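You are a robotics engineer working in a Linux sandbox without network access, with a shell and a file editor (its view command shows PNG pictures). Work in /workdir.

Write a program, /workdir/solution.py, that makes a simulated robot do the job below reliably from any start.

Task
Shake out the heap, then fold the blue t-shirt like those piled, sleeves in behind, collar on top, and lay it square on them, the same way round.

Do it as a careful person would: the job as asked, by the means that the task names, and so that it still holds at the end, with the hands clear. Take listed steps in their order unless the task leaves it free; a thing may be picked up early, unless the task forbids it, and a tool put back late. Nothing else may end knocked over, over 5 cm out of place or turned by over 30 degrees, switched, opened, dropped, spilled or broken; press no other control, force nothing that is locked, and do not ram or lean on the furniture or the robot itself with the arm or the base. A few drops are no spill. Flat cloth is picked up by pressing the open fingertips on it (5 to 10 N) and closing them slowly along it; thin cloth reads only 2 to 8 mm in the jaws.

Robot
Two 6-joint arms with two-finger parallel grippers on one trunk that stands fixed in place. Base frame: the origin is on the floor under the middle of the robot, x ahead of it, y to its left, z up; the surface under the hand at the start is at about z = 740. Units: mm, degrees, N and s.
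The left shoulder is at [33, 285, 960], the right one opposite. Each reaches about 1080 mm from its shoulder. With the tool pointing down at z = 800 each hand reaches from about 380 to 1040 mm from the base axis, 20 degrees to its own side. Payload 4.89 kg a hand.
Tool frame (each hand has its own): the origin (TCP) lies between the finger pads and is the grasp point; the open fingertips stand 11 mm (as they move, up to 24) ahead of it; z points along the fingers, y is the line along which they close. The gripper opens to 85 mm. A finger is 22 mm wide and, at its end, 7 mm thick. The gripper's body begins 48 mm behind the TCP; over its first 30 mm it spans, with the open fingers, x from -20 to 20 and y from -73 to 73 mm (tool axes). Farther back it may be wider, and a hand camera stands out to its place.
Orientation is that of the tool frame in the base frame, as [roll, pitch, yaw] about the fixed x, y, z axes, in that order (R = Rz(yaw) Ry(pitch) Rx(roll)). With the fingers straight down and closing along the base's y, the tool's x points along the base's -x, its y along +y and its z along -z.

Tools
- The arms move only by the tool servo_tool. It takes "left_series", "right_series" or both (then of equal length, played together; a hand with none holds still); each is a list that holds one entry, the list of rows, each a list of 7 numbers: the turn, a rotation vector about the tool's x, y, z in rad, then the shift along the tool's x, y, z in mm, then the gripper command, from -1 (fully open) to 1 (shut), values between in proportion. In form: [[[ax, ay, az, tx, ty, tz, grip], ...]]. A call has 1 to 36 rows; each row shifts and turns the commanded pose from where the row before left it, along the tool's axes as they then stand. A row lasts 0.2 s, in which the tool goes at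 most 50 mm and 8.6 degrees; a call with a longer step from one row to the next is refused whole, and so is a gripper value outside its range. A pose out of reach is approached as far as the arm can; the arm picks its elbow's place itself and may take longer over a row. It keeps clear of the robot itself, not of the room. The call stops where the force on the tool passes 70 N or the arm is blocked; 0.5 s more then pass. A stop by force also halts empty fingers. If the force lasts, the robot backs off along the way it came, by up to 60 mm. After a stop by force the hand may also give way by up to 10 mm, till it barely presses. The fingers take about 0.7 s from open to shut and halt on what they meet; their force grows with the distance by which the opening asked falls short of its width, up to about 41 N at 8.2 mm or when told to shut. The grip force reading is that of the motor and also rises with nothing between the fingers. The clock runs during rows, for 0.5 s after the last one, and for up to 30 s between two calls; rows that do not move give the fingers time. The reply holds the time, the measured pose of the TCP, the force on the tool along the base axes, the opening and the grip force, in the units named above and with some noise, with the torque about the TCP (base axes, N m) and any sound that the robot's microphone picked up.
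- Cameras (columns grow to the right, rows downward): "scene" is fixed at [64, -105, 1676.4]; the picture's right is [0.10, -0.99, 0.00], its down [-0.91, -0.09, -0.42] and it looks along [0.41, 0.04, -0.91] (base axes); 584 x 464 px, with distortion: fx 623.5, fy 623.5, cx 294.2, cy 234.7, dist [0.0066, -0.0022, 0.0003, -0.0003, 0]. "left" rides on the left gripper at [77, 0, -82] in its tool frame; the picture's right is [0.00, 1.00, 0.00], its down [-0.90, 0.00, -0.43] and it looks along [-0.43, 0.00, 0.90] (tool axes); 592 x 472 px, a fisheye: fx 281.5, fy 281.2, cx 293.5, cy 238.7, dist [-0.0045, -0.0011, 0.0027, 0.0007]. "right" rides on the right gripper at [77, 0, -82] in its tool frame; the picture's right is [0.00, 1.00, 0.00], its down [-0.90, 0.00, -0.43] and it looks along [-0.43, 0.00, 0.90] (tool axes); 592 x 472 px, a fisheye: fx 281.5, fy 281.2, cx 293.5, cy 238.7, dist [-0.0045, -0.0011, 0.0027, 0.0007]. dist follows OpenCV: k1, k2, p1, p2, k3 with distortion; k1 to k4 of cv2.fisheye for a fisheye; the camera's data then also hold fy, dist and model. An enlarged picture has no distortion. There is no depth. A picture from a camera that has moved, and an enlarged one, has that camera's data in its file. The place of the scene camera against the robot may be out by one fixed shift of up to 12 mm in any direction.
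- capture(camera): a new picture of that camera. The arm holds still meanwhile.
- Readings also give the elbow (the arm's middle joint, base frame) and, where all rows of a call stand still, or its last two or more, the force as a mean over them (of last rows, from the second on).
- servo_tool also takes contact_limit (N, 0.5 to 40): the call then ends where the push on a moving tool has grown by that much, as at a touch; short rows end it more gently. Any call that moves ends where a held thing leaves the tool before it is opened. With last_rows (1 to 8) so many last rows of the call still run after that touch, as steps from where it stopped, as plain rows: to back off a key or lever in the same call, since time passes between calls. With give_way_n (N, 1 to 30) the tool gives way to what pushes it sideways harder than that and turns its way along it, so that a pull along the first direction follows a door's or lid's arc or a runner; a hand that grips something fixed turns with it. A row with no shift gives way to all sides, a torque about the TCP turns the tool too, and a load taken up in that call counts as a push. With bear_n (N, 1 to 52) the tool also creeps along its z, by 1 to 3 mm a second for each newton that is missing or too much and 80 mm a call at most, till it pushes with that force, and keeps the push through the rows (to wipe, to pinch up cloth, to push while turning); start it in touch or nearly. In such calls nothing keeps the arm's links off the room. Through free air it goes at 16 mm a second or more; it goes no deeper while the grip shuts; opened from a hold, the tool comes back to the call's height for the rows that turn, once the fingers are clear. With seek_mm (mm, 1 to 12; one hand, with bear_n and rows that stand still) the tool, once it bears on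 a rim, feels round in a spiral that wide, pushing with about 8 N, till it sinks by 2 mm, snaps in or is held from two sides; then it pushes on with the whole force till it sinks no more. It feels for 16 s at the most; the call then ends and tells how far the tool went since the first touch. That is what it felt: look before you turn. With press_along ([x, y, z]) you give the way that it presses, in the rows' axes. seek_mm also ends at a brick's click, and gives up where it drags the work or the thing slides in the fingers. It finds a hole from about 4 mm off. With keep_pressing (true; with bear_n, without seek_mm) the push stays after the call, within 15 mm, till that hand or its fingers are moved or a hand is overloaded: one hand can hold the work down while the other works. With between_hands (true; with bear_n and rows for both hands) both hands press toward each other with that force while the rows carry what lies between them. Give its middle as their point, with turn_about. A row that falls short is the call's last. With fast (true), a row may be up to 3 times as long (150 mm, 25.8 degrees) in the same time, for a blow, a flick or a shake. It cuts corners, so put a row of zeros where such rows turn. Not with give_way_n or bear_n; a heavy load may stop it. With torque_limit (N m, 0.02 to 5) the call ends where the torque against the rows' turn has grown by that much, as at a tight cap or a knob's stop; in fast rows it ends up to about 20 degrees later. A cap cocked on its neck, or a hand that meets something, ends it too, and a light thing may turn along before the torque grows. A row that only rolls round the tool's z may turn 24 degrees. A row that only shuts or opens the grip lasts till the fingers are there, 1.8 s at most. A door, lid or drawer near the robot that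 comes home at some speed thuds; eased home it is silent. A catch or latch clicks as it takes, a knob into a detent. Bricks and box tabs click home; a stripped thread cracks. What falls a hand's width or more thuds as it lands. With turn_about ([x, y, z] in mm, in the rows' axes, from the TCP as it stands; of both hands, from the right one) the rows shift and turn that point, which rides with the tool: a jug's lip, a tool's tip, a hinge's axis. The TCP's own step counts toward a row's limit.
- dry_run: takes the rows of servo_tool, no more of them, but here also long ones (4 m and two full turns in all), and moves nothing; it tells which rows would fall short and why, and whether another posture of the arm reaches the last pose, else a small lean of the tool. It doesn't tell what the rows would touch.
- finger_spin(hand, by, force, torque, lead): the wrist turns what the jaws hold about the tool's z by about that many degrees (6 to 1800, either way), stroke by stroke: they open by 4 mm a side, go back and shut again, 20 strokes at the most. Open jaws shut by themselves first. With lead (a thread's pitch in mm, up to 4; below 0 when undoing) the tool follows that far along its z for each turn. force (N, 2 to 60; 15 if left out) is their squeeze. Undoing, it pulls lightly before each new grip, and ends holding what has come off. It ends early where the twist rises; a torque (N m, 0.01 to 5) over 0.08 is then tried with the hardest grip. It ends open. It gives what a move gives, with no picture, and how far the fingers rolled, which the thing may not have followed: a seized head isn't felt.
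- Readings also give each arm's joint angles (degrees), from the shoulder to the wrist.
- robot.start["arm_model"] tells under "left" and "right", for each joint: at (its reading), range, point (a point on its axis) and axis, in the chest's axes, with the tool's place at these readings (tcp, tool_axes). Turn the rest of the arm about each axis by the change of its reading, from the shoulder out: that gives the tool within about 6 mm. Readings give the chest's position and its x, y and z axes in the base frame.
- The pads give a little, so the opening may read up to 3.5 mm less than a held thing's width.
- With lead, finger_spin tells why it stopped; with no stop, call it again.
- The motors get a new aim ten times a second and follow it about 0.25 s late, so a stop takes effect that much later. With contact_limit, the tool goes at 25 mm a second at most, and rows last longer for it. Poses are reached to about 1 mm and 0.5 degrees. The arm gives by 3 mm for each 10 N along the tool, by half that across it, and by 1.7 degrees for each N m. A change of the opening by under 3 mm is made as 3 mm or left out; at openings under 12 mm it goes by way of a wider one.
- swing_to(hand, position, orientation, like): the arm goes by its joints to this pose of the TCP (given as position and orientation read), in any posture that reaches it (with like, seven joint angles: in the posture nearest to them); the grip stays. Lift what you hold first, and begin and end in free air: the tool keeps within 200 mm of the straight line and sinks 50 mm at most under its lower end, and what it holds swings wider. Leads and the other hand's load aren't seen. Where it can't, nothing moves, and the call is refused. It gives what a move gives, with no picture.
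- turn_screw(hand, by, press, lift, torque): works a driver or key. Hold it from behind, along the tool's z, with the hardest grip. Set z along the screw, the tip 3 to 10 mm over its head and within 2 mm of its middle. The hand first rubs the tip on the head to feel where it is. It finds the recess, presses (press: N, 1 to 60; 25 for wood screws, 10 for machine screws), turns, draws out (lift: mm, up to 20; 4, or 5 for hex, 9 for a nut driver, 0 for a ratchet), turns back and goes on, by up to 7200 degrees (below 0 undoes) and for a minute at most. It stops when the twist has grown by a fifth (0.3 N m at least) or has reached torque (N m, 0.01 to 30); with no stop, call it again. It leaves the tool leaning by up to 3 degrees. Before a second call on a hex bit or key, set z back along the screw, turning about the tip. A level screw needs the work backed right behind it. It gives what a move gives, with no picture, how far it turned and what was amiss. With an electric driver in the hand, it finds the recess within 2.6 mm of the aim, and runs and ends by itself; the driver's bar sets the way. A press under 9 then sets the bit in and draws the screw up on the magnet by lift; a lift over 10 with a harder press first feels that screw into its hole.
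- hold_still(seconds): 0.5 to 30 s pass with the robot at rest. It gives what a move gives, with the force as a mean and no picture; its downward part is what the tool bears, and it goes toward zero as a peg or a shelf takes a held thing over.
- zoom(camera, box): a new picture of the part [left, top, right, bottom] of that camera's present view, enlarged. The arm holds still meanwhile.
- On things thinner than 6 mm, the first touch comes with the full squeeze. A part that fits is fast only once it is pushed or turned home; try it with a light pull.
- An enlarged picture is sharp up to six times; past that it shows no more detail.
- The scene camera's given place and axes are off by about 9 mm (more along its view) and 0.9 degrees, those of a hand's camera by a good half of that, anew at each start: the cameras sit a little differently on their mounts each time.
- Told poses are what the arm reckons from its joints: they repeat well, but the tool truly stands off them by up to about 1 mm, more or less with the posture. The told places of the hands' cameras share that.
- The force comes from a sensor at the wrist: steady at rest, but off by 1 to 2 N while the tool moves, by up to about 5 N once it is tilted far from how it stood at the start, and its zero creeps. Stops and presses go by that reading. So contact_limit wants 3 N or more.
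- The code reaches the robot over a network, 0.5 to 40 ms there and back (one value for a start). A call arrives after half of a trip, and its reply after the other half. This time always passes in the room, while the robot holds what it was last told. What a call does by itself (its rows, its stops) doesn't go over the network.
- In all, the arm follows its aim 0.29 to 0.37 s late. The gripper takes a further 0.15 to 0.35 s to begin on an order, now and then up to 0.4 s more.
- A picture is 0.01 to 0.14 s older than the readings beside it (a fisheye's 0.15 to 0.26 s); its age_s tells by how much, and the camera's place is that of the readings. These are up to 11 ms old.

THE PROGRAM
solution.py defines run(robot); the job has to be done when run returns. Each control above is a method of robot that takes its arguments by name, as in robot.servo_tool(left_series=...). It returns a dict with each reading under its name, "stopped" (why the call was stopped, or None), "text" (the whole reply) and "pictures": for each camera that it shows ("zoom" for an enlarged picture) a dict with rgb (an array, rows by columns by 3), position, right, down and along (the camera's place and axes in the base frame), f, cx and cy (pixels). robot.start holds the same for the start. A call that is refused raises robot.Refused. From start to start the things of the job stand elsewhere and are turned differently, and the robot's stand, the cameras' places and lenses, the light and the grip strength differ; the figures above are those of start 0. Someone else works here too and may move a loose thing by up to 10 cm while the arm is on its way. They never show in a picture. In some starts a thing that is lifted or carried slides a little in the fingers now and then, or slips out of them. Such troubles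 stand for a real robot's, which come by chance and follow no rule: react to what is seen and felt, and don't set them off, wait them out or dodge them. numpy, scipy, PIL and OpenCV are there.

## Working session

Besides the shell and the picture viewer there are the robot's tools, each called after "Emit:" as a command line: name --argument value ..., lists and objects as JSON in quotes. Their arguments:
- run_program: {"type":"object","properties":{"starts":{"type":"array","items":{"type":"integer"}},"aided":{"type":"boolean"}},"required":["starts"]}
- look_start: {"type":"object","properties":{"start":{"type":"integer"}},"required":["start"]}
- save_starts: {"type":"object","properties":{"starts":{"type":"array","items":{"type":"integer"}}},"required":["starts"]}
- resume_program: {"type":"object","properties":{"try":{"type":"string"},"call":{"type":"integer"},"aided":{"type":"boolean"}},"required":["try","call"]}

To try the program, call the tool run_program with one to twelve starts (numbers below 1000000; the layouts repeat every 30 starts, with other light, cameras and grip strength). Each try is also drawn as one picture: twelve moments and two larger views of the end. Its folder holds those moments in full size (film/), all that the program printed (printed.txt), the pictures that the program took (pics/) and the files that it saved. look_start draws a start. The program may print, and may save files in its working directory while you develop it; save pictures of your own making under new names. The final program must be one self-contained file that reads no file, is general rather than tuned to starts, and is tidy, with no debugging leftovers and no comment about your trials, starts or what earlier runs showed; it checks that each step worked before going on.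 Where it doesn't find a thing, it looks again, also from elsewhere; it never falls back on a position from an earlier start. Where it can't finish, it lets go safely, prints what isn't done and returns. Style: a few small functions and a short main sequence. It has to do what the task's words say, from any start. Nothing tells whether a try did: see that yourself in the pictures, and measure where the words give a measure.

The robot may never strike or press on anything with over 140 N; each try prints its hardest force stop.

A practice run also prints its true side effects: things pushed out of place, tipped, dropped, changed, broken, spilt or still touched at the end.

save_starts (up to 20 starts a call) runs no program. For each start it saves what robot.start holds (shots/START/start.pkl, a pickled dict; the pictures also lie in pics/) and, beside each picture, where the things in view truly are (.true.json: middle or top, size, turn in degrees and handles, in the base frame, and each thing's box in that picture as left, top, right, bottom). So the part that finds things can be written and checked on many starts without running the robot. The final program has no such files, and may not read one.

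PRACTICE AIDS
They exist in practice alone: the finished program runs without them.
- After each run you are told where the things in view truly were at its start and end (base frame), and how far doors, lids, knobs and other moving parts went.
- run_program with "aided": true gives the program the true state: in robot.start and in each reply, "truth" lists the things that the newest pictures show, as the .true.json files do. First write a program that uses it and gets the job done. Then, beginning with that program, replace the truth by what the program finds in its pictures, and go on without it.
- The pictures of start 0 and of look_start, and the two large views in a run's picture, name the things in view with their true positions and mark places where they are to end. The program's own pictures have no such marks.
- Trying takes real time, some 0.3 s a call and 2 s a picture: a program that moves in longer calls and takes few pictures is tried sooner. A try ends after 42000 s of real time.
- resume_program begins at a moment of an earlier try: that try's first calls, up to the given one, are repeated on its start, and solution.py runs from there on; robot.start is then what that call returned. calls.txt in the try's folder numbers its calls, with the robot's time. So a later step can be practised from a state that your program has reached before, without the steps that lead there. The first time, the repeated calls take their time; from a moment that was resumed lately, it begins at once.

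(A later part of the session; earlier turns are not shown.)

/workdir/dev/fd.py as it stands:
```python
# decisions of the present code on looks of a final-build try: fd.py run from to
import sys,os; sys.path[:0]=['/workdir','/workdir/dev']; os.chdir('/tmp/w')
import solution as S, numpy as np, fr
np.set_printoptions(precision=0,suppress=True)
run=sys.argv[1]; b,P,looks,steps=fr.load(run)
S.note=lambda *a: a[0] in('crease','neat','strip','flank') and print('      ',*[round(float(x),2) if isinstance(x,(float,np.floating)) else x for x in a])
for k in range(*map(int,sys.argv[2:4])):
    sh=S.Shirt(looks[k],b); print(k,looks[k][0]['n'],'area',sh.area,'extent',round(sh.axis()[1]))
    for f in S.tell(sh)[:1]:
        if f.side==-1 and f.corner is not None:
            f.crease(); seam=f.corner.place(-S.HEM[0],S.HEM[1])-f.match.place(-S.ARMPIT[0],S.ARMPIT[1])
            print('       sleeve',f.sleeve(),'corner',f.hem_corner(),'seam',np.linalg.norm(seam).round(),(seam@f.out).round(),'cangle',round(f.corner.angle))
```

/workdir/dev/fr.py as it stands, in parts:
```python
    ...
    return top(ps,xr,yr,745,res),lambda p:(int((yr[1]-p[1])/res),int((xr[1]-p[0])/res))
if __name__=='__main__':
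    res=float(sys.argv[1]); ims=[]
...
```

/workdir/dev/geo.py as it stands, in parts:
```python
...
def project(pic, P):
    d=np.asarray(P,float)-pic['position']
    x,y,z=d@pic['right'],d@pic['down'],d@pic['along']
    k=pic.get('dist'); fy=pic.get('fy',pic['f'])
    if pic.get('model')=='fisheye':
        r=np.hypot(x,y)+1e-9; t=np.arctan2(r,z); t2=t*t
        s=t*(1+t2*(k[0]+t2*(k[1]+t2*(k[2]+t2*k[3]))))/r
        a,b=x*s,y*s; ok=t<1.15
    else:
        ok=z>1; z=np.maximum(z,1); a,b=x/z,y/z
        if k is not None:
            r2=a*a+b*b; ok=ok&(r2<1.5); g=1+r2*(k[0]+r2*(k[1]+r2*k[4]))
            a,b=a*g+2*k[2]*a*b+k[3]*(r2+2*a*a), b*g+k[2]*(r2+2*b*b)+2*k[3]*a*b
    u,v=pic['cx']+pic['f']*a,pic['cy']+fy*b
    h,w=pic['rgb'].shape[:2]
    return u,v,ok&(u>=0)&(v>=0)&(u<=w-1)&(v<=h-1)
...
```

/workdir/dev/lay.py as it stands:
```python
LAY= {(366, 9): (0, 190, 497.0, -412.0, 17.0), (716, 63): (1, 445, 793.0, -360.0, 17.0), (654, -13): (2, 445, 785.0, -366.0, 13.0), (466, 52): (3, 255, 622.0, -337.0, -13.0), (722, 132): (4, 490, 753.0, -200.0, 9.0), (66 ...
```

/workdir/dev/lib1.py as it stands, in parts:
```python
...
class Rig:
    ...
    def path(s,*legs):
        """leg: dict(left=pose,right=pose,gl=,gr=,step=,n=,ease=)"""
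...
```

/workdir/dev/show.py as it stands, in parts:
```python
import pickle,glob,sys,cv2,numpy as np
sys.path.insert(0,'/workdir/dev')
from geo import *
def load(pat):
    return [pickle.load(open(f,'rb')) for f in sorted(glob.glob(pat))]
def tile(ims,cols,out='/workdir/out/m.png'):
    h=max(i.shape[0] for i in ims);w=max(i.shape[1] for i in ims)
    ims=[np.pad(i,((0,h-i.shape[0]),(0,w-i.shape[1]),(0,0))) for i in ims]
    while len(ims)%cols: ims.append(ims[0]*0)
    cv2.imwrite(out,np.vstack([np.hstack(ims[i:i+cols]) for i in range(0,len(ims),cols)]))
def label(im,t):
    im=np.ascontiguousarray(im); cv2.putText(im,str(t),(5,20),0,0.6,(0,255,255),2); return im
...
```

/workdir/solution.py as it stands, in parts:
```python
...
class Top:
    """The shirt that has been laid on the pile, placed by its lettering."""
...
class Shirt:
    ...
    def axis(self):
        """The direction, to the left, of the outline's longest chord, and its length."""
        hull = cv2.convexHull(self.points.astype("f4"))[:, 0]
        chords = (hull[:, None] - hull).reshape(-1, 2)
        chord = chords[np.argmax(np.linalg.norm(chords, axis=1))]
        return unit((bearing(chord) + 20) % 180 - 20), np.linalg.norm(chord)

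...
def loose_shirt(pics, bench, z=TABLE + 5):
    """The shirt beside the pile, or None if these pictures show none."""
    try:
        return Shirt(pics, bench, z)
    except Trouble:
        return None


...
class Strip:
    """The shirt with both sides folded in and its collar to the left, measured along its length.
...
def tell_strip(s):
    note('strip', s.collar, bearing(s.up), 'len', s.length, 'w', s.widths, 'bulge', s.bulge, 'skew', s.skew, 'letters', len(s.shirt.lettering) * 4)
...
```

View /workdir/out/m.png

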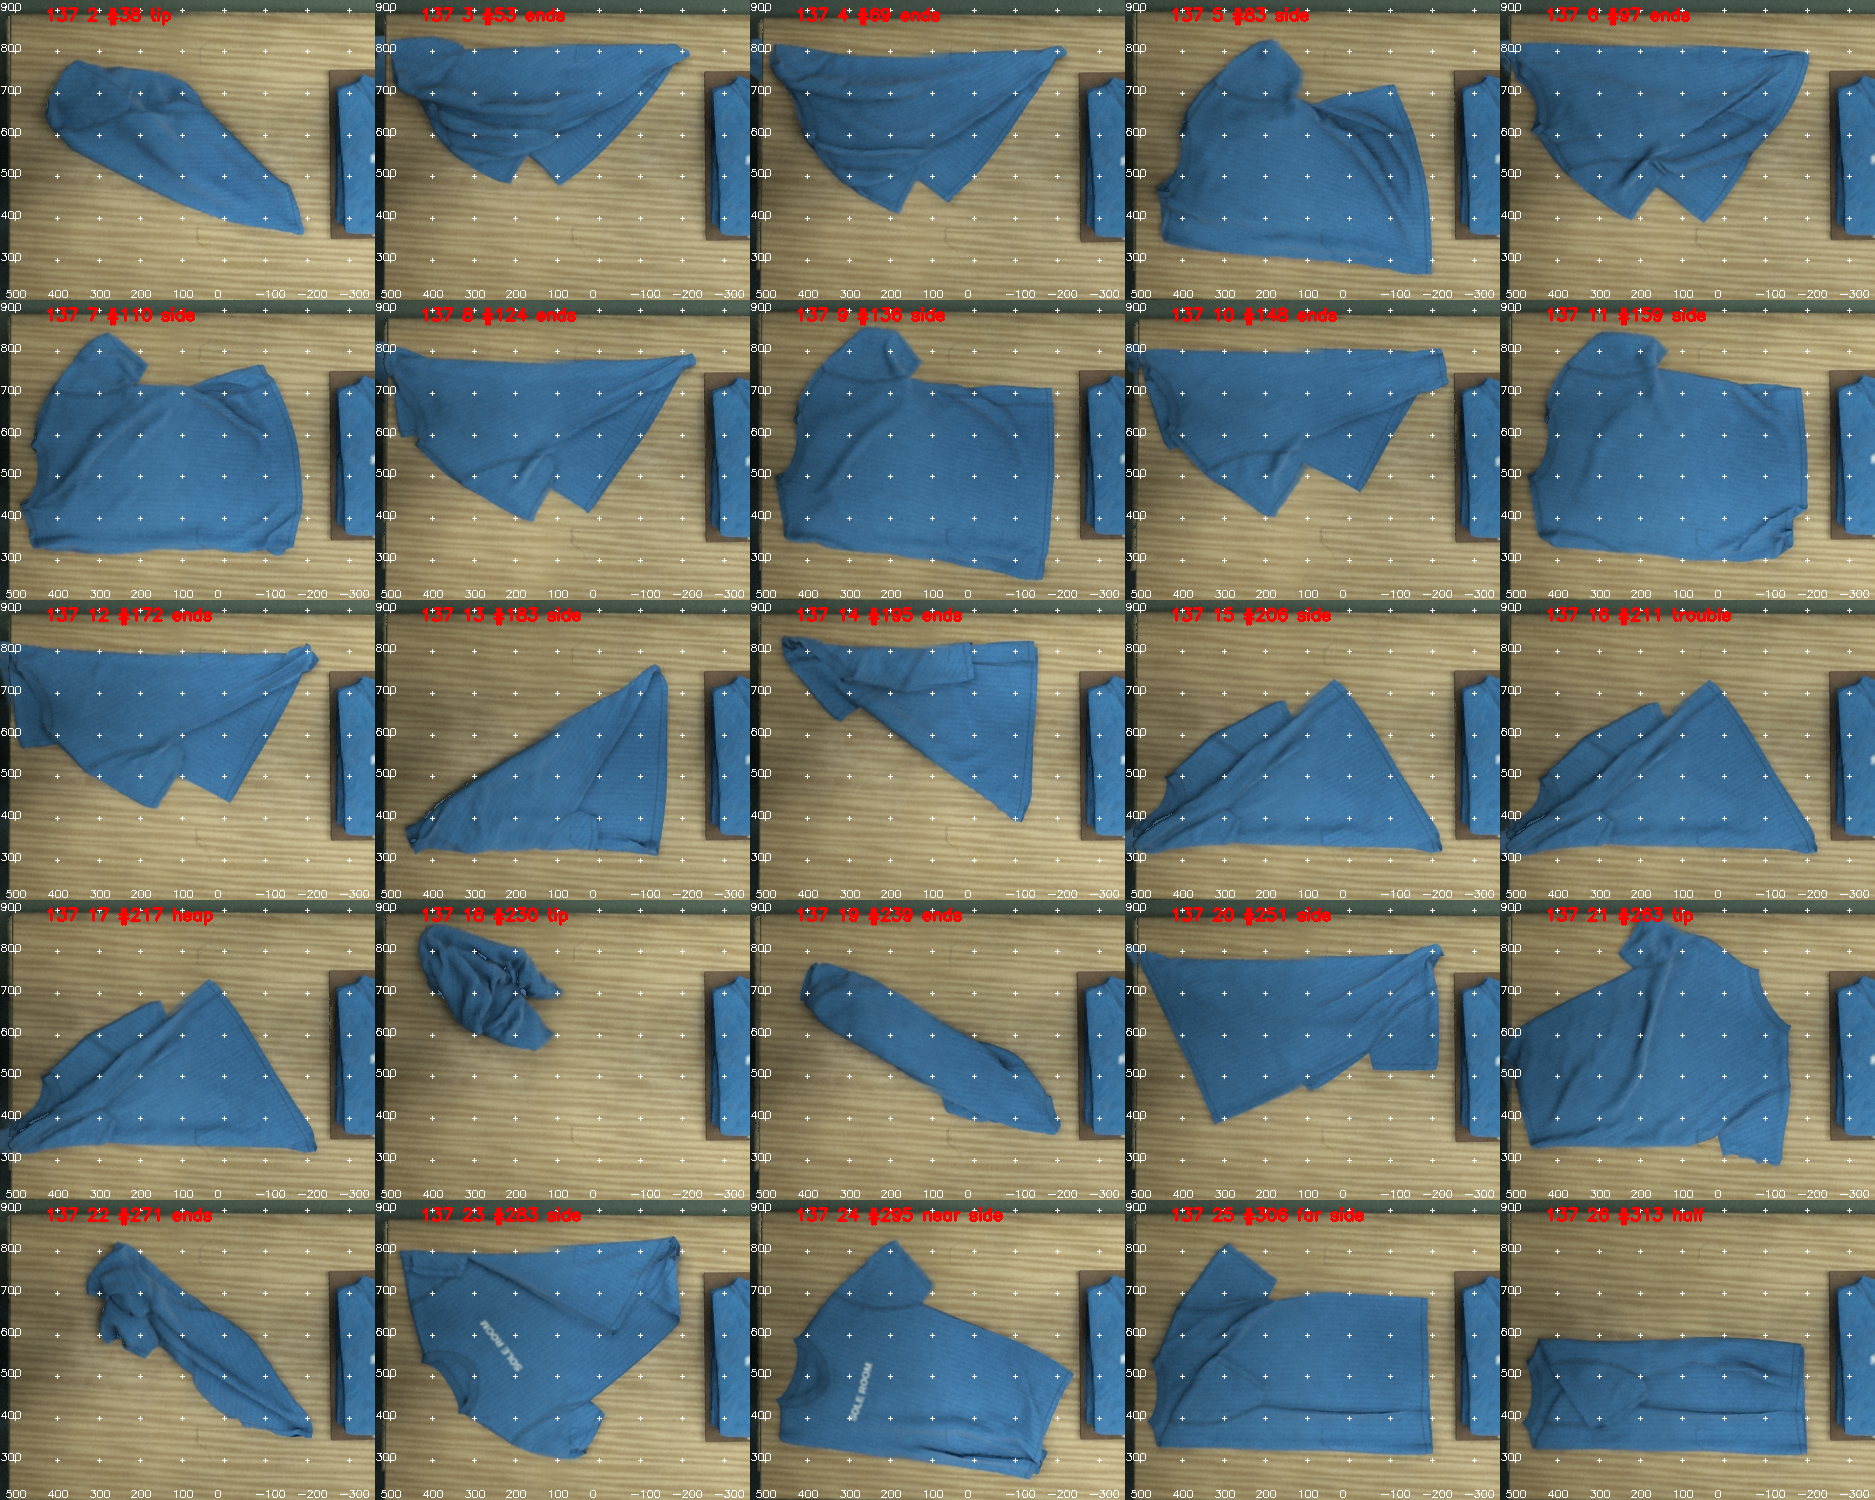

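```bash
cd /workdir; python dev/fd.py 040_start137 5 14 | cut -c1-150; python dev/fd.py 040_start137 24 26; python dev/fd.py 040_start133 4 13;  python dev/fd.py 040_start124 5 10; python dev/fr.py 2.0 040_start133:5:13 040_start133:19:22 040_start124:6:11
```

```text
5 83 area 258800.0 extent 706
       flank -1 score 0.65 share 0.67 [559. 429.] 77.87 corner 0.5 False letters 0.0
       flank 1 score 0.53 share 0.65 [571. 428.] 84.09 corner 1.0 True letters 0.0
       crease [222.  79.] 9.19
       sleeve [806. 197.] corner [ 586. -144.] seam 295.0 -67.0 cangle 104
6 97 area 214432.0 extent 761
       flank 1 score 0.6 share 0.63 [675. 483.] 105.75 corner 0.5 False letters 0.0
       flank -1 score 0.28 share 0.28 [ 733. -174.] 256.1 corner 0.38 False letters 0.0
7 110 area 273752.0 extent 704
       flank -1 score 0.7 share 0.65 [512. 474.] 86.09 corner 0.5 False letters 0.0
       flank 1 score 0.57 share 0.63 [ 442. -190.] 262.54 corner 0.5 False letters 0.0
       crease [189.  56.] 11.98
       sleeve [803. 263.] corner [ 704. -116.] seam 369.0 -87.0 cangle 98
8 124 area 195624.0 extent 777
       flank -1 score 0.39 share 0.49 [508. 436.] 95.64 corner 0.62 False letters 0.0
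       flank 1 score 0.34 share 0.4 [643. 469.] 112.09 corner 0.58 False letters 0.0
       crease [118.   8.] 111.27
       sleeve None corner [ 778. -210.] seam 414.0 -13.0 cangle 97
9 136 area 291080.0 extent 740
       flank -1 score 0.65 share 0.67 [573. 454.] 77.31 corner 1.0 False letters 0.0
       flank 1 score 0.55 share 0.7 [583. 451.] 82.15 corner 1.0 True letters 0.0
       crease [219. 220.] 9.89
       sleeve [807. 242.] corner [ 694. -172.] seam 325.0 48.0 cangle 90
10 148 area 196472.0 extent 788
       flank 1 score 0.42 share 0.6 [686. 497.] 112.38 corner 0.62 False letters 0.0
       flank -1 score 0.27 share 0.19 [ 853. -138.] 288.68 corner 0.5 False letters 0.0
11 159 area 287496.0 extent 720
       flank -1 score 0.66 share 0.77 [582. 450.] 79.09 corner 1.0 False letters 0.0
       flank 1 score 0.57 share 0.72 [588. 448.] 82.27 corner 0.62 False letters 0.0
       crease [243. 198.] 33.99
       sleeve None corner [ 700. -170.] seam 327.0 22.0 cangle 90
12 172 area 199220.0 extent 771
       flank 1 score 0.48 share 0.58 [871. 473.] 58.69 corner 1.0 False letters 0.0
       flank -1 score 0.45 share 0.58 [565. 513.] 89.86 corner 0.5 False letters 0.0
13 183 area 163396.0 extent 734
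       flank -1 score 0.49 share 0.77 [ 574. -181.] 272.55 corner 0.54 False letters 0.0
       flank 1 score 0.13 share 0.35 [360. 206.] 153.25 corner 0.17 False letters 0.0
       crease [164. -66.] 52.7
       sleeve None corner [346. 440.] seam 332.0 -16.0 cangle 264
24 295 area 241268.0 extent 721
       flank -1 score 0.94 share 1.0 [520. 455.] 73.38 corner 1.0 True letters 2672.0
       flank 1 score 0.5 share 0.49 [739. 327.] 43.78 corner 0.08 False letters 520.0
       crease [172.  47.] 5.26
       sleeve [785. 182.] corner [ 504. -216.] seam 398.0 -43.0 cangle 61
25 306 area 257800.0 extent 737
       flank -1 score 0.9 share 0.91 [458. 479.] 91.11 corner 1.0 True letters 0.0
       flank 1 score 0.51 share 0.49 [742. 382.] 51.7 corner 0.0 False letters 0.0
       crease [127. 150.] 3.03
       sleeve [793. 299.] corner [ 676. -172.] seam 398.0 -12.0 cangle 89
4 65 area 296196.0 extent 797
       flank -1 score 0.95 share 1.0 [524. 620.] 90.09 corner 1.0 True letters 0.0
       flank 1 score 0.56 share 0.7 [496. -77.] 265.07 corner 0.5 False letters 0.0
       crease [173. 210.] 4.62
       sleeve [856. 434.] corner [738. -34.] seam 395.0 -4.0 cangle 90
5 78 area 280132.0 extent 749
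       flank -1 score 0.95 share 1.0 [494. 621.] 89.37 corner 1.0 True letters 1324.0
       flank 1 score 0.53 share 0.67 [512. 623.] 95.95 corner 1.0 True letters 1324.0
       crease [174. 143.] 8.15
       sleeve [824. 432.] corner [676. -50.] seam 415.0 -23.0 cangle 86
6 90 area 257140.0 extent 745
       flank -1 score 0.99 share 1.0 [456. 622.] 89.1 corner 1.0 True letters 0.0
       flank 1 score 0.57 share 0.51 [730. 535.] 54.43 corner 0.0 False letters 0.0
       crease [141. 114.] 11.07
       sleeve [785. 431.] corner [648. -46.] seam 409.0 -13.0 cangle 89
7 98 area 177940.0 extent 724
       flank -1 score 0.54 share 0.67 [523. -78.] 271.04 corner 0.92 True letters 0.0
       flank 1 score 0.17 share 0.26 [211. -23.] 242.21 corner 0.0 False letters 0.0
       crease [69. 28.] 10.35
       sleeve None corner [326. 542.] seam 406.0 12.0 cangle 275
8 110 area 242428.0 extent 752
       flank -1 score 0.89 share 0.93 [426. 620.] 90.47 corner 1.0 True letters 0.0
       flank 1 score 0.55 share 0.53 [722. 527.] 54.37 corner 0.0 False letters 0.0
       crease [104. 111.] 3.56
       sleeve [760. 437.] corner [640. -44.] seam 408.0 -10.0 cangle 89
9 121 area 278752.0 extent 743
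       flank -1 score 0.91 share 1.0 [498. 604.] 88.92 corner 0.92 True letters 1420.0
       flank 1 score 0.54 share 0.65 [447. -93.] 262.17 corner 0.5 False letters 0.0
       crease [179. 144.] 3.34
       sleeve [826. 412.] corner [676. -60.] seam 406.0 -11.0 cangle 89
10 131 area 258712.0 extent 744
       flank -1 score 0.96 share 1.0 [450. 613.] 91.16 corner 1.0 True letters 0.0
       flank 1 score 0.47 share 0.37 [291. -39.] 242.66 corner 1.0 True letters 0.0
       crease [141. 127.] 4.59
       sleeve [785. 433.] corner [678. -48.] seam 407.0 -4.0 cangle 92
11 140 area 177536.0 extent 718
       flank -1 score 0.54 share 0.7 [266. 590.] 102.04 corner 1.0 True letters 0.0
       flank 1 score 0.32 share 0.4 [259. -58.] 249.42 corner 0.38 False letters 0.0
       crease [-5. 26.] 7.68
       sleeve None corner [584. -52.] seam 440.0 -44.0 cangle 93
12 151 area 99420.0 extent 427
       flank -1 score -0.11 share 0.3 [725.  51.] 308.79 corner 0.0 False letters 0.0
       flank 1 score -0.13 share 0.3 [273.  -8.] 244.47 corner 0.0 False letters 0.0
       crease [  1. 853.] 55.19
       sleeve [389.   6.] corner None seam 1004.0 840.0 cangle 291
5 78 area 276124.0 extent 761
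       flank -1 score 0.93 share 1.0 [674. 724.] 89.15 corner 1.0 True letters 968.0
       flank 1 score 0.42 share 0.33 [500. 106.] 236.35 corner 0.79 True letters 0.0
       crease [169. 162.] 3.44
       sleeve [1003.  533.] corner [876.  54.] seam 407.0 -6.0 cangle 87
6 89 area 265308.0 extent 752
       flank -1 score 0.92 share 1.0 [645. 721.] 91.69 corner 1.0 True letters 0.0
       flank 1 score 0.5 share 0.47 [906. 647.] 56.84 corner 0.08 False letters 4.0
       crease [143. 148.] 3.65
       sleeve [969. 541.] corner [874.  58.] seam 412.0 -10.0 cangle 90
7 97 area 181216.0 extent 719
       flank -1 score 0.56 share 0.7 [732.  21.] 269.36 corner 0.83 True letters 0.0
       flank 1 score 0.33 share 0.4 [434.  65.] 245.69 corner 0.38 False letters 0.0
       crease [56. 28.] 11.3
       sleeve None corner None seam 407.0 8.0 cangle 271
8 108 area 270960.0 extent 752
       flank -1 score 0.95 share 1.0 [624. 700.] 94.93 corner 1.0 True letters 0.0
       flank 1 score 0.57 share 0.72 [779. 695.] 83.88 corner 1.0 True letters 0.0
       crease [144. 152.] 9.12
       sleeve [971. 543.] corner [882.  44.] seam 418.0 -18.0 cangle 92
9 116 area 181316.0 extent 721
       flank 1 score 0.55 share 0.67 [580.  -5.] 277.09 corner 0.92 True letters 0.0
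       flank -1 score 0.37 share 0.42 [853.  53.] 295.52 corner 0.5 False letters 0.0
040_start133 22 23 286.0 994.0 660.0 -138.50904807835244
040_start133 22 23 286.0 994.0 660.0 -138.50904807835244
040_start124 11 12 486.0 1208.0 760.0 -34.843147508560406
```

View /workdir/out/m.png

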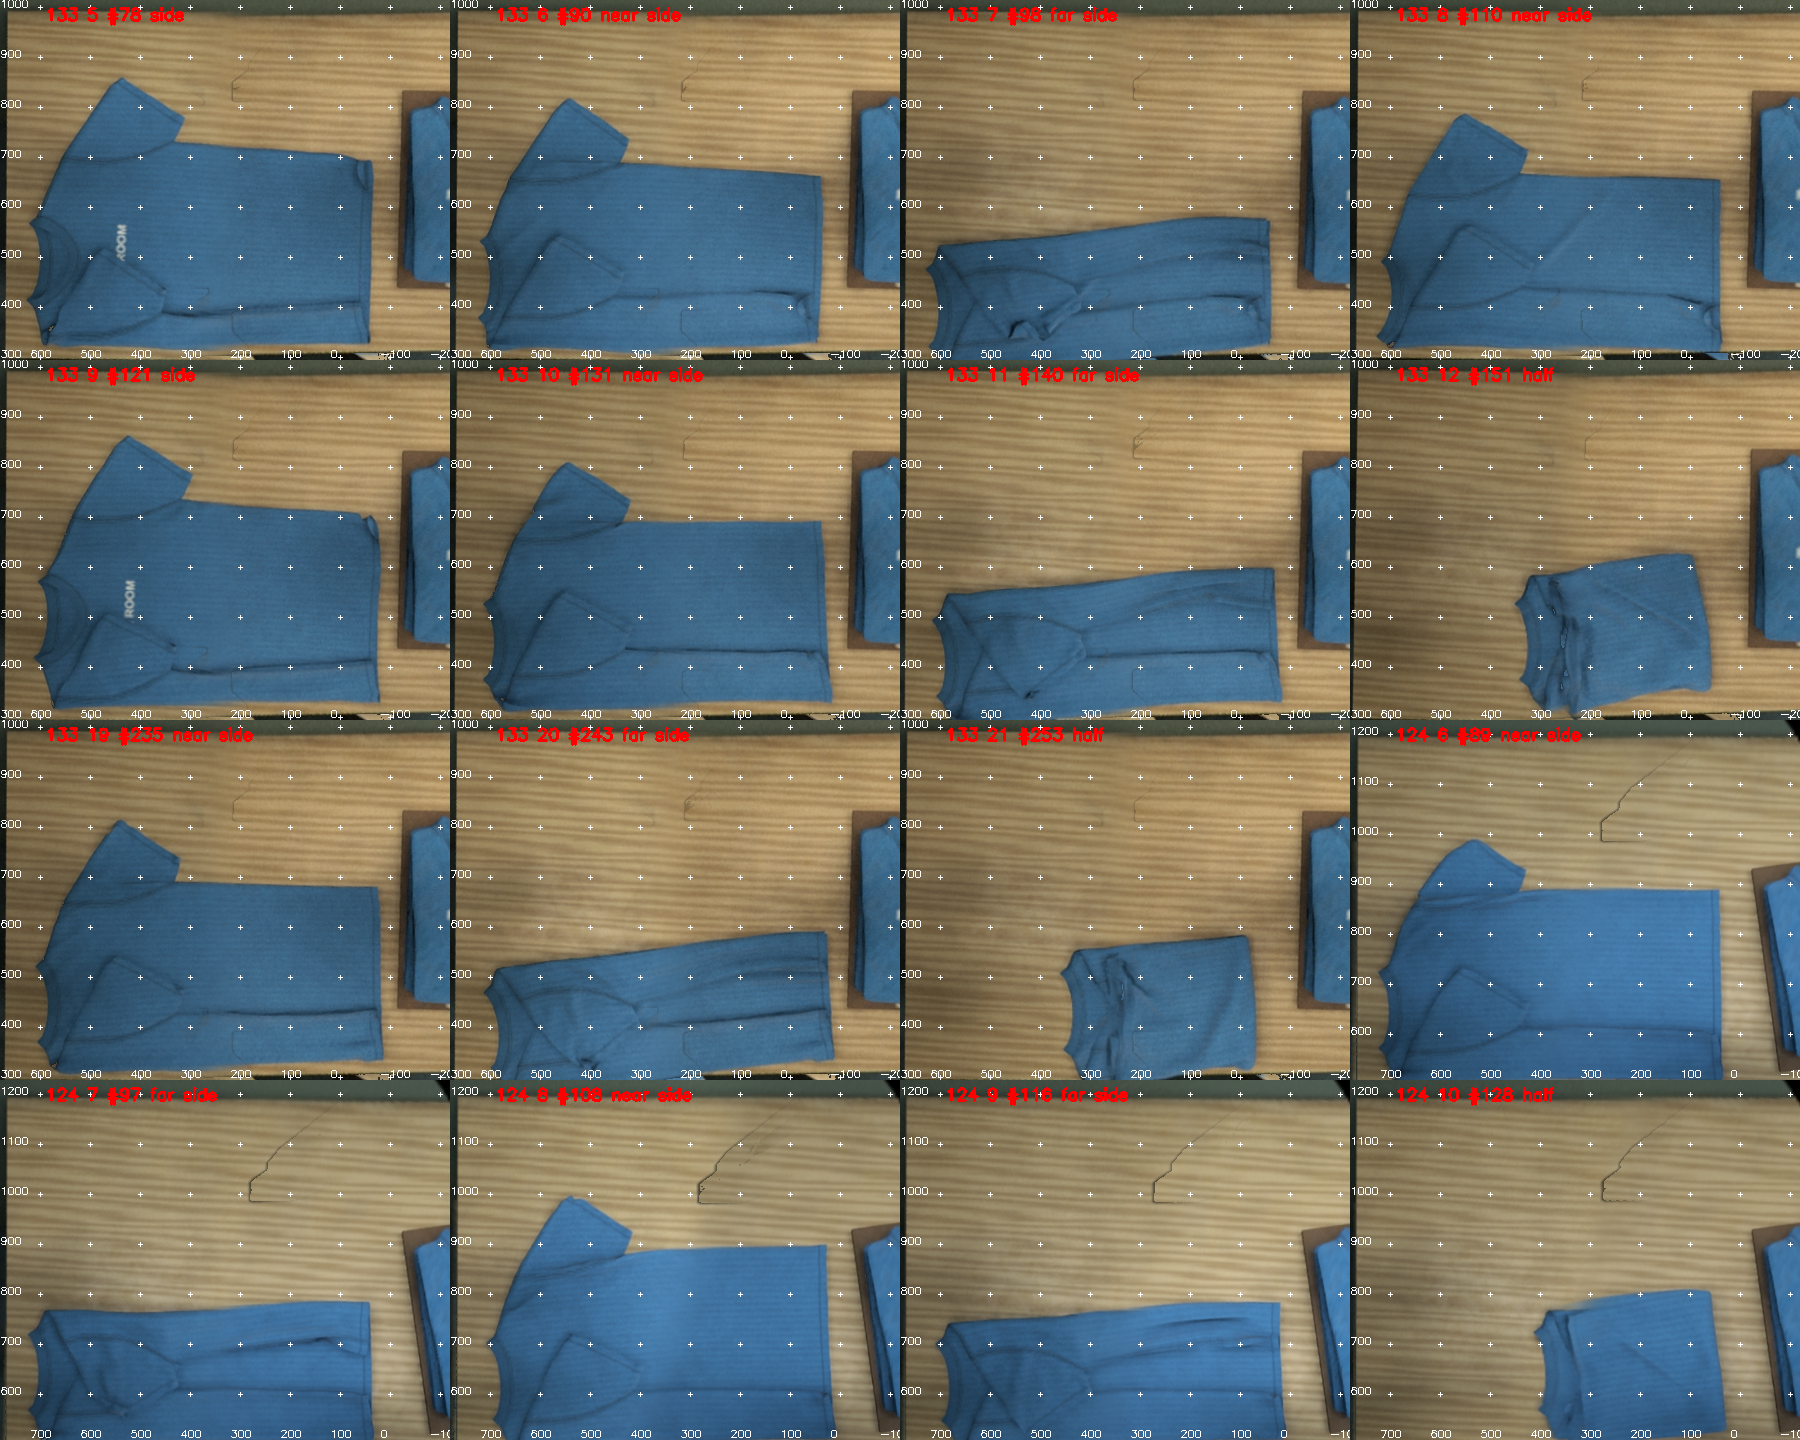

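```bash
cd /workdir; cat > dev/t29.py <<'E'
import sys,os; sys.path[:0]=['/workdir','/workdir/dev']; os.chdir('/tmp/w')
import solution as S, numpy as np, fr, cv2
from show import tile,label
from geo import project
from lay import LAY
L={v[0]:v for v in LAY.values()}
np.set_printoptions(precision=0,suppress=True)
def final(p,run,z=795,res=1.):
    _,_,px,py,ang=L[int(run.split('start')[1])%30]
    a=np.radians(ang); up=np.array([np.cos(a),np.sin(a)]); lf=np.array([-up[1],up[0]])
    U,V=np.meshgrid(np.arange(230,-230,-res),np.arange(190,-190,-res),indexing='ij')
    P=np.dstack([px+U*up[0]+V*lf[0],py+U*up[1]+V*lf[1],0*U+z]); u,v,_=project(p,P)
    im=cv2.remap(p['rgb'][:,:,::-1].copy(),u.astype('f4'),v.astype('f4'),cv2.INTER_CUBIC)
    f=lambda a,b:(int((190-b)/res),int((230-a)/res)); cv2.rectangle(im,f(186,143),f(-186,-143),(0,255,255),1)
    return label(im,run[-3:]+':'+str(p['n']))
if __name__=='__main__':
  ims=[]; S.note=lambda *a: print('   ',*[round(float(x),1) if isinstance(x,(float,np.floating)) else x for x in a])
  for run in sys.argv[1:]:
    b,P,looks,steps=fr.load(run); print(run)
    for k,ps in enumerate(looks):
        sh=S.loose_shirt(ps,b)
        if sh and 160000<sh.area<200000 and abs(sh.axis()[0][0])<0.5:
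            st=S.Strip(sh)
            if st.widths.max()<330 and st.widths.min()>200: print(k,end=''); S.tell_strip(st)
    for p,q in zip(P[7:],P[6:]):
        if p['cam']=='right' and np.linalg.norm(p['position'][:2]-b.pile.centre)<30:
            nxt=P[P.index(p)+1] if False else None
            im=final(p,run); t=S.Top(p,b.pile) if 1 else None
            if abs(t.short-0)>-1 and not (q['cam']=='right' and q['position'][1]>b.pile.left): ims.append(im)
            elif not any(x['n']==p['n']+1 and x['cam']=='left' for x in P): ims.append(im)
  tile(ims,5)
E
python dev/t29.py 040_start133 040_start124 040_start126 040_start137 040_start147
```

```text
040_start133
7    strip [389. 623.] 95.8 len 687.0 w [262. 271.] bulge 15.9 skew 11.9 letters 0
11    strip [409. 608.] 95.5 len 684.1 w [267. 265.] bulge 7.2 skew 6.1 letters 0
20    strip [385. 601.] 97.1 len 685.7 w [264. 262.] bulge 11.8 skew 9.3 letters 0
    top True over 0.0 print [-5.  0.] turn 0.4 short -1.0 curl 8 1
    top True over 0.0 print [ 8. -7.] turn 7.0 short -14.2 curl 3 27
    top True over 0.0 print [-4.  1.] turn 0.2 short -1.8 curl 0 0
    top True over 0.0 print [3. 1.] turn -0.0 short -9.3 curl 0 21
    top True over 0.0 print [ 2. -1.] turn 1.8 short -7.6 curl 2 0
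040_start124
7    strip [627. 720.] 92.0 len 682.5 w [257. 281.] bulge 11.7 skew 1.9 letters 0
9    strip [610. 699.] 93.8 len 682.4 w [263. 279.] bulge 9.7 skew 3.2 letters 0
    top True over 0.0 print [-5.  1.] turn 0.4 short 4.8 curl 0 0
    top True over 0.0 print [-7. 18.] turn -4.7 short 6.7 curl 0 0
    top True over 0.0 print [-3. 14.] turn -2.1 short 2.5 curl 0 0
    top True over 0.0 print [-2. 16.] turn -1.1 short 1.1 curl 0 0
040_start126
7    strip [578. 564.] 91.5 len 682.9 w [272. 275.] bulge 3.6 skew 2.8 letters 104
    top True over 0.0 print [-7.  0.] turn 0.3 short 2.8 curl 0 0
    top True over 0.0 print [-7. -1.] turn 0.3 short 3.3 curl 0 0
    top True over 0.0 print [-3. -1.] turn 0.8 short -0.6 curl 0 0
    top True over 0.0 print [-3. -1.] turn 1.6 short -0.9 curl 0 0
040_start137
3    strip [689. 557.] 91.6 len 686.6 w [274. 214.] bulge 101.2 skew 103.8 letters 652
8    strip [617. 520.] 93.4 len 663.9 w [321. 246.] bulge 99.1 skew 81.0 letters 92
10    strip [647. 518.] 92.1 len 668.3 w [311. 266.] bulge 108.3 skew 94.4 letters 84
12    strip [653. 538.] 90.1 len 676.9 w [306. 279.] bulge 81.4 skew 77.8 letters 0
15    strip [459. 549.] 91.3 len 695.2 w [239. 292.] bulge 125.2 skew 88.4 letters 0
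16    strip [457. 549.] 92.4 len 687.8 w [247. 320.] bulge 104.9 skew 91.8 letters 0
17    strip [452. 550.] 93.2 len 687.7 w [233. 325.] bulge 105.4 skew 90.3 letters 0
26    strip [460. 477.] 89.4 len 670.6 w [261. 279.] bulge 3.9 skew 5.9 letters 0
    top True over 0.0 print [-5. -2.] turn 0.3 short 2.3 curl 0 0
    top True over 0.0 print [-27.  -8.] turn 0.2 short 24.6 curl 2 0
    top True over 0.0 print [-13. -12.] turn 0.1 short 11.1 curl 2 0
    top True over 0.0 print [-14. -11.] turn 0.9 short 11.4 curl 0 2
040_start147
7    strip [455. 502.] 89.7 len 677.2 w [271. 276.] bulge 8.6 skew 0.1 letters 0
    top True over 0.0 print [-3.  0.] turn 0.2 short 1.0 curl 0 0
    top True over 0.0 print [-15. -12.] turn 4.6 short 13.3 curl 0 0
    top True over 0.0 print [ -6. -17.] turn 1.8 short 4.5 curl 0 2
    top True over 0.0 print [ -6. -15.] turn 2.6 short 4.2 curl 3 0
```

View /workdir/out/m.png

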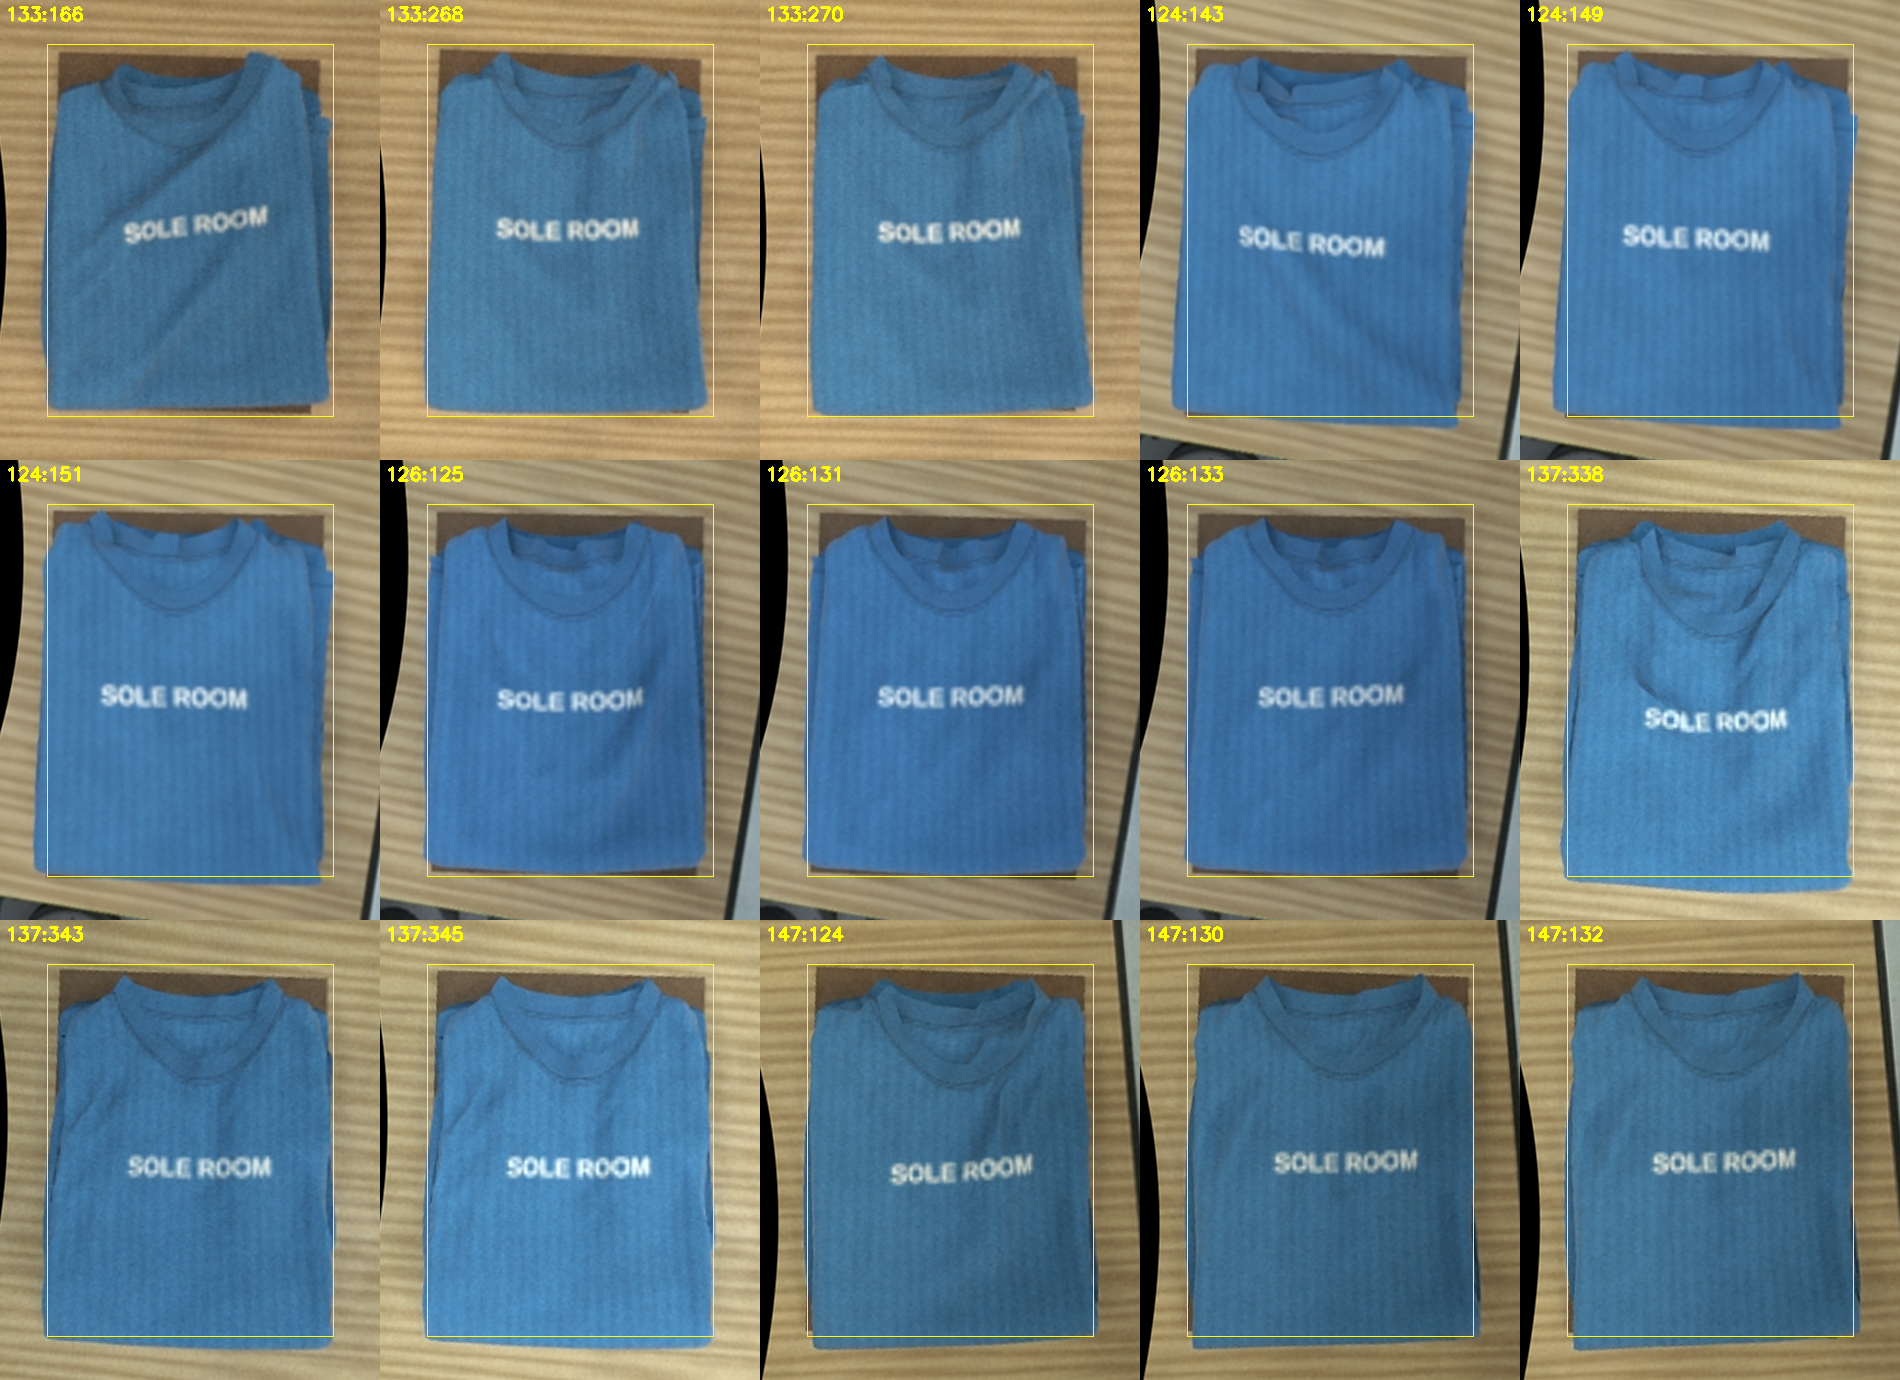

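```bash
cd /workdir; for d in runs/028_* runs/030_* runs/031_*; do echo $d $(grep finished $d/log.txt | awk '{print $NF}') $(grep -c '^#' $d/log.txt) $(stat -c %y $d/c002_left.pkl | cut -c12-19) $(stat -c %y $d/log.txt | cut -c12-19) $(stat -c %y $d/film.png | cut -c12-19); done; for d in runs/040_*; do echo $d $(stat -c %y $d/solution.py | cut -c12-19) $(stat -c %y $d/pics/002_left.png | cut -c12-19) $(stat -c %y $d/film.png | cut -c12-19); done; grep -h finished runs/03[01]_*/log.txt | tr -d "'" | cut -c1-200
```

```text
runs/028_start42 36 15:25:59 00:00:00
runs/030_start61 6539.8 113 15:45:07 17:34:02 00:00:00
runs/030_start69 6599.84 113 15:45:07 17:35:00 00:00:00
runs/030_start74 7090.26 128 15:45:07 17:43:12 00:00:00
runs/030_start84 7790.74 132 15:45:10 17:54:51 00:00:00
runs/030_start86 7068.68 125 15:45:12 17:42:53 00:00:00
runs/030_start88 7510.46 143 15:45:06 17:50:12 00:00:00
runs/031_start114 6706.95 111 18:11:56 20:03:37 00:00:00
runs/031_start118 7205.04 125 18:11:55 20:11:55 00:00:00
runs/031_start62 6566.27 113 18:11:55 20:01:16 00:00:00
runs/031_start67 7541.65 126 18:11:58 20:17:31 00:00:00
runs/031_start70 6467.3 118 18:11:57 19:59:39 00:00:00
runs/031_start80 6502.76 111 18:11:56 20:00:13 00:00:00
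runs/040_start124 05:50:51 00:00:00 00:00:00
runs/040_start126 05:50:51 00:00:00 00:00:00
runs/040_start133 05:50:51 00:00:00 00:00:00
runs/040_start137 05:50:52 00:00:00 00:00:00
runs/040_start138 05:50:51 00:00:00 00:00:00
runs/040_start147 05:50:51 00:00:00 00:00:00
finished [survey, heap, tip, ends, side, side, near side, far side, half, pile] 6539.8
finished [survey, heap, tip, ends, side, side, near side, far side, half, pile] 6599.84
finished [survey, heap, tip, ends, ends, side, side, near side, far side, half, pile] 7090.26
finished [survey, heap, tip, ends, ends, ends, tip, ends, ends, ends, tip, ends] 7790.74
finished [survey, heap, tip, ends, ends, side, side, near side, far side, half, pile] 7068.68
finished [survey, heap, tip, ends, side, side, side, side, tip, ends, ends, side] 7510.46
finished [survey, heap, tip, ends, side, near side, far side, half, astray] 6706.95
finished [survey, heap, tip, ends, ends, side, side, near side, far side, half, astray] 7205.04
finished [survey, heap, tip, ends, side, side, near side, far side, half, pile] 6566.27
finished [survey, heap, tip, ends, ends, tip, ends, ends, tip, ends, ends] 7541.65
finished [survey, heap, tip, ends, side, side, near side, far side, half, astray] 6467.3
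finished [survey, heap, tip, ends, side, side, near side, far side, half, pile] 6502.76stat: cannot statx 'runs/028_start42/c002_left.pkl': No such file or directory
```

```bash
cd /workdir; ls runs | sed 's/_start.*//' | uniq -c | awk '$1>4'; for n in $(ls runs | sed 's/_start.*//' | uniq -c | awk '$1>6{print $2}'); do for d in runs/${n}_*; do echo $d $(grep -c '^#' $d/log.txt) $(stat -c %y $d/solution.py | cut -c9-19) $(stat -c %y $d/log.txt | cut -c12-19) $(grep finished $d/log.txt | awk '{print $NF}'); done; done 2>&1 | tail -40
```

```text
      6 005
     12 006
     10 007
     10 008
     10 009
     12 016
      6 017
      6 018
      6 021
      6 025
      6 029
      6 030
      6 031
      6 039
      6 040
runs/007_start2 3 28 16:07:17 16:07:55
runs/007_start3 3 28 16:07:16 16:07:54
runs/007_start4 3 28 16:08:28 16:08:57
runs/007_start5 3 28 16:07:15 16:07:51
runs/007_start6 3 28 16:08:28 16:08:53
runs/007_start7 3 28 16:08:27 16:08:52
runs/007_start8 3 28 16:07:14 16:07:47
runs/007_start9 3 28 16:07:14 16:07:55
runs/008_start10 3 28 16:10:14 16:10:36
runs/008_start11 3 28 16:09:44 16:10:09
runs/008_start12 3 28 16:09:44 16:10:07
runs/008_start13 3 28 16:10:13 16:10:38
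runs/008_start14 3 28 16:10:17 16:10:39
runs/008_start15 3 28 16:09:42 16:10:07
runs/008_start16 3 28 16:10:14 16:10:34
runs/008_start17 3 28 16:09:42 16:10:05
runs/008_start18 3 28 16:09:44 16:10:07
runs/008_start19 3 28 16:09:43 16:10:07
runs/009_start20 3 28 16:11:18 16:11:43
runs/009_start21 3 28 16:11:24 16:11:49
runs/009_start22 3 28 16:11:57 16:12:16
runs/009_start23 3 28 16:11:25 16:11:49
runs/009_start24 3 28 16:11:24 16:11:52
runs/009_start25 3 28 16:11:25 16:11:51
runs/009_start26 3 28 16:12:00 16:12:25
runs/009_start27 3 28 16:11:49 16:12:10
runs/009_start28 3 28 16:11:59 16:12:22
runs/009_start29 3 28 16:11:25 16:11:49
runs/016_start30 45 28 22:22:31 23:17:50 3317.01
runs/016_start31 118 28 22:23:44 01:04:46 9660.44
runs/016_start33 108 28 22:22:30 00:44:14 8503.36
runs/016_start34 113 28 22:23:43 01:04:00 9615.61
runs/016_start39 74 28 22:22:31 00:21:39 7146.7
runs/016_start42 70 28 22:22:30 00:14:14 6702.06
runs/016_start44 117 28 22:23:44 01:17:42 10436.31
runs/016_start45 44 28 22:23:43 23:13:19 2974.01
runs/016_start49 70 28 22:23:41 00:15:14 6691.35
runs/016_start52 121 28 22:22:31 01:12:48 10216.18
runs/016_start54 58 28 22:22:28 23:37:02 4472.38
runs/016_start56 75 28 22:23:45 00:00:32 5805.39
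```

```bash
cd /workdir; python - <<'E'
import glob,re
for n in '016 017 018 021 025 030 031 039'.split():
    out=[]
    for d in sorted(glob.glob(f'runs/{n}_*')):
        L=re.findall(r'rows (\d+).* t=([\d.]+) \(\+([\d.]+)\) real (\d+)',open(d+'/log.txt').read())
        if not L: continue
        sim=[int(a)*.2+.5 for a,*_ in L]; real=[int(x[3]) for x in L]
        k=min(len(L),30); out.append(f'{sum(real[:k])/sum(sim[:k]):.0f}/{sum(real)/sum(sim):.0f}')
    print(n,*out)
E
```

```text
016 55/55 56/49 56/51 57/50 57/59 54/57 57/53 51/51 57/57 60/52 55/52 60/54
017 50/50 49/47 44/44 54/54 51/45 46/43
018 44/40 46/42 44/42 42/39 44/40 47/43
021 32/38 36/38 33/37 35/39 33/37 36/38
025 8/8 15/15 23/23 6/6 4/4 7/7
030 38/38 37/39 40/36 40/37 42/38 37/35
031 41/41 44/39 33/38 39/38 34/37 37/38
039 32/35 30/34 33/34 29/34 28/32 32/35
```

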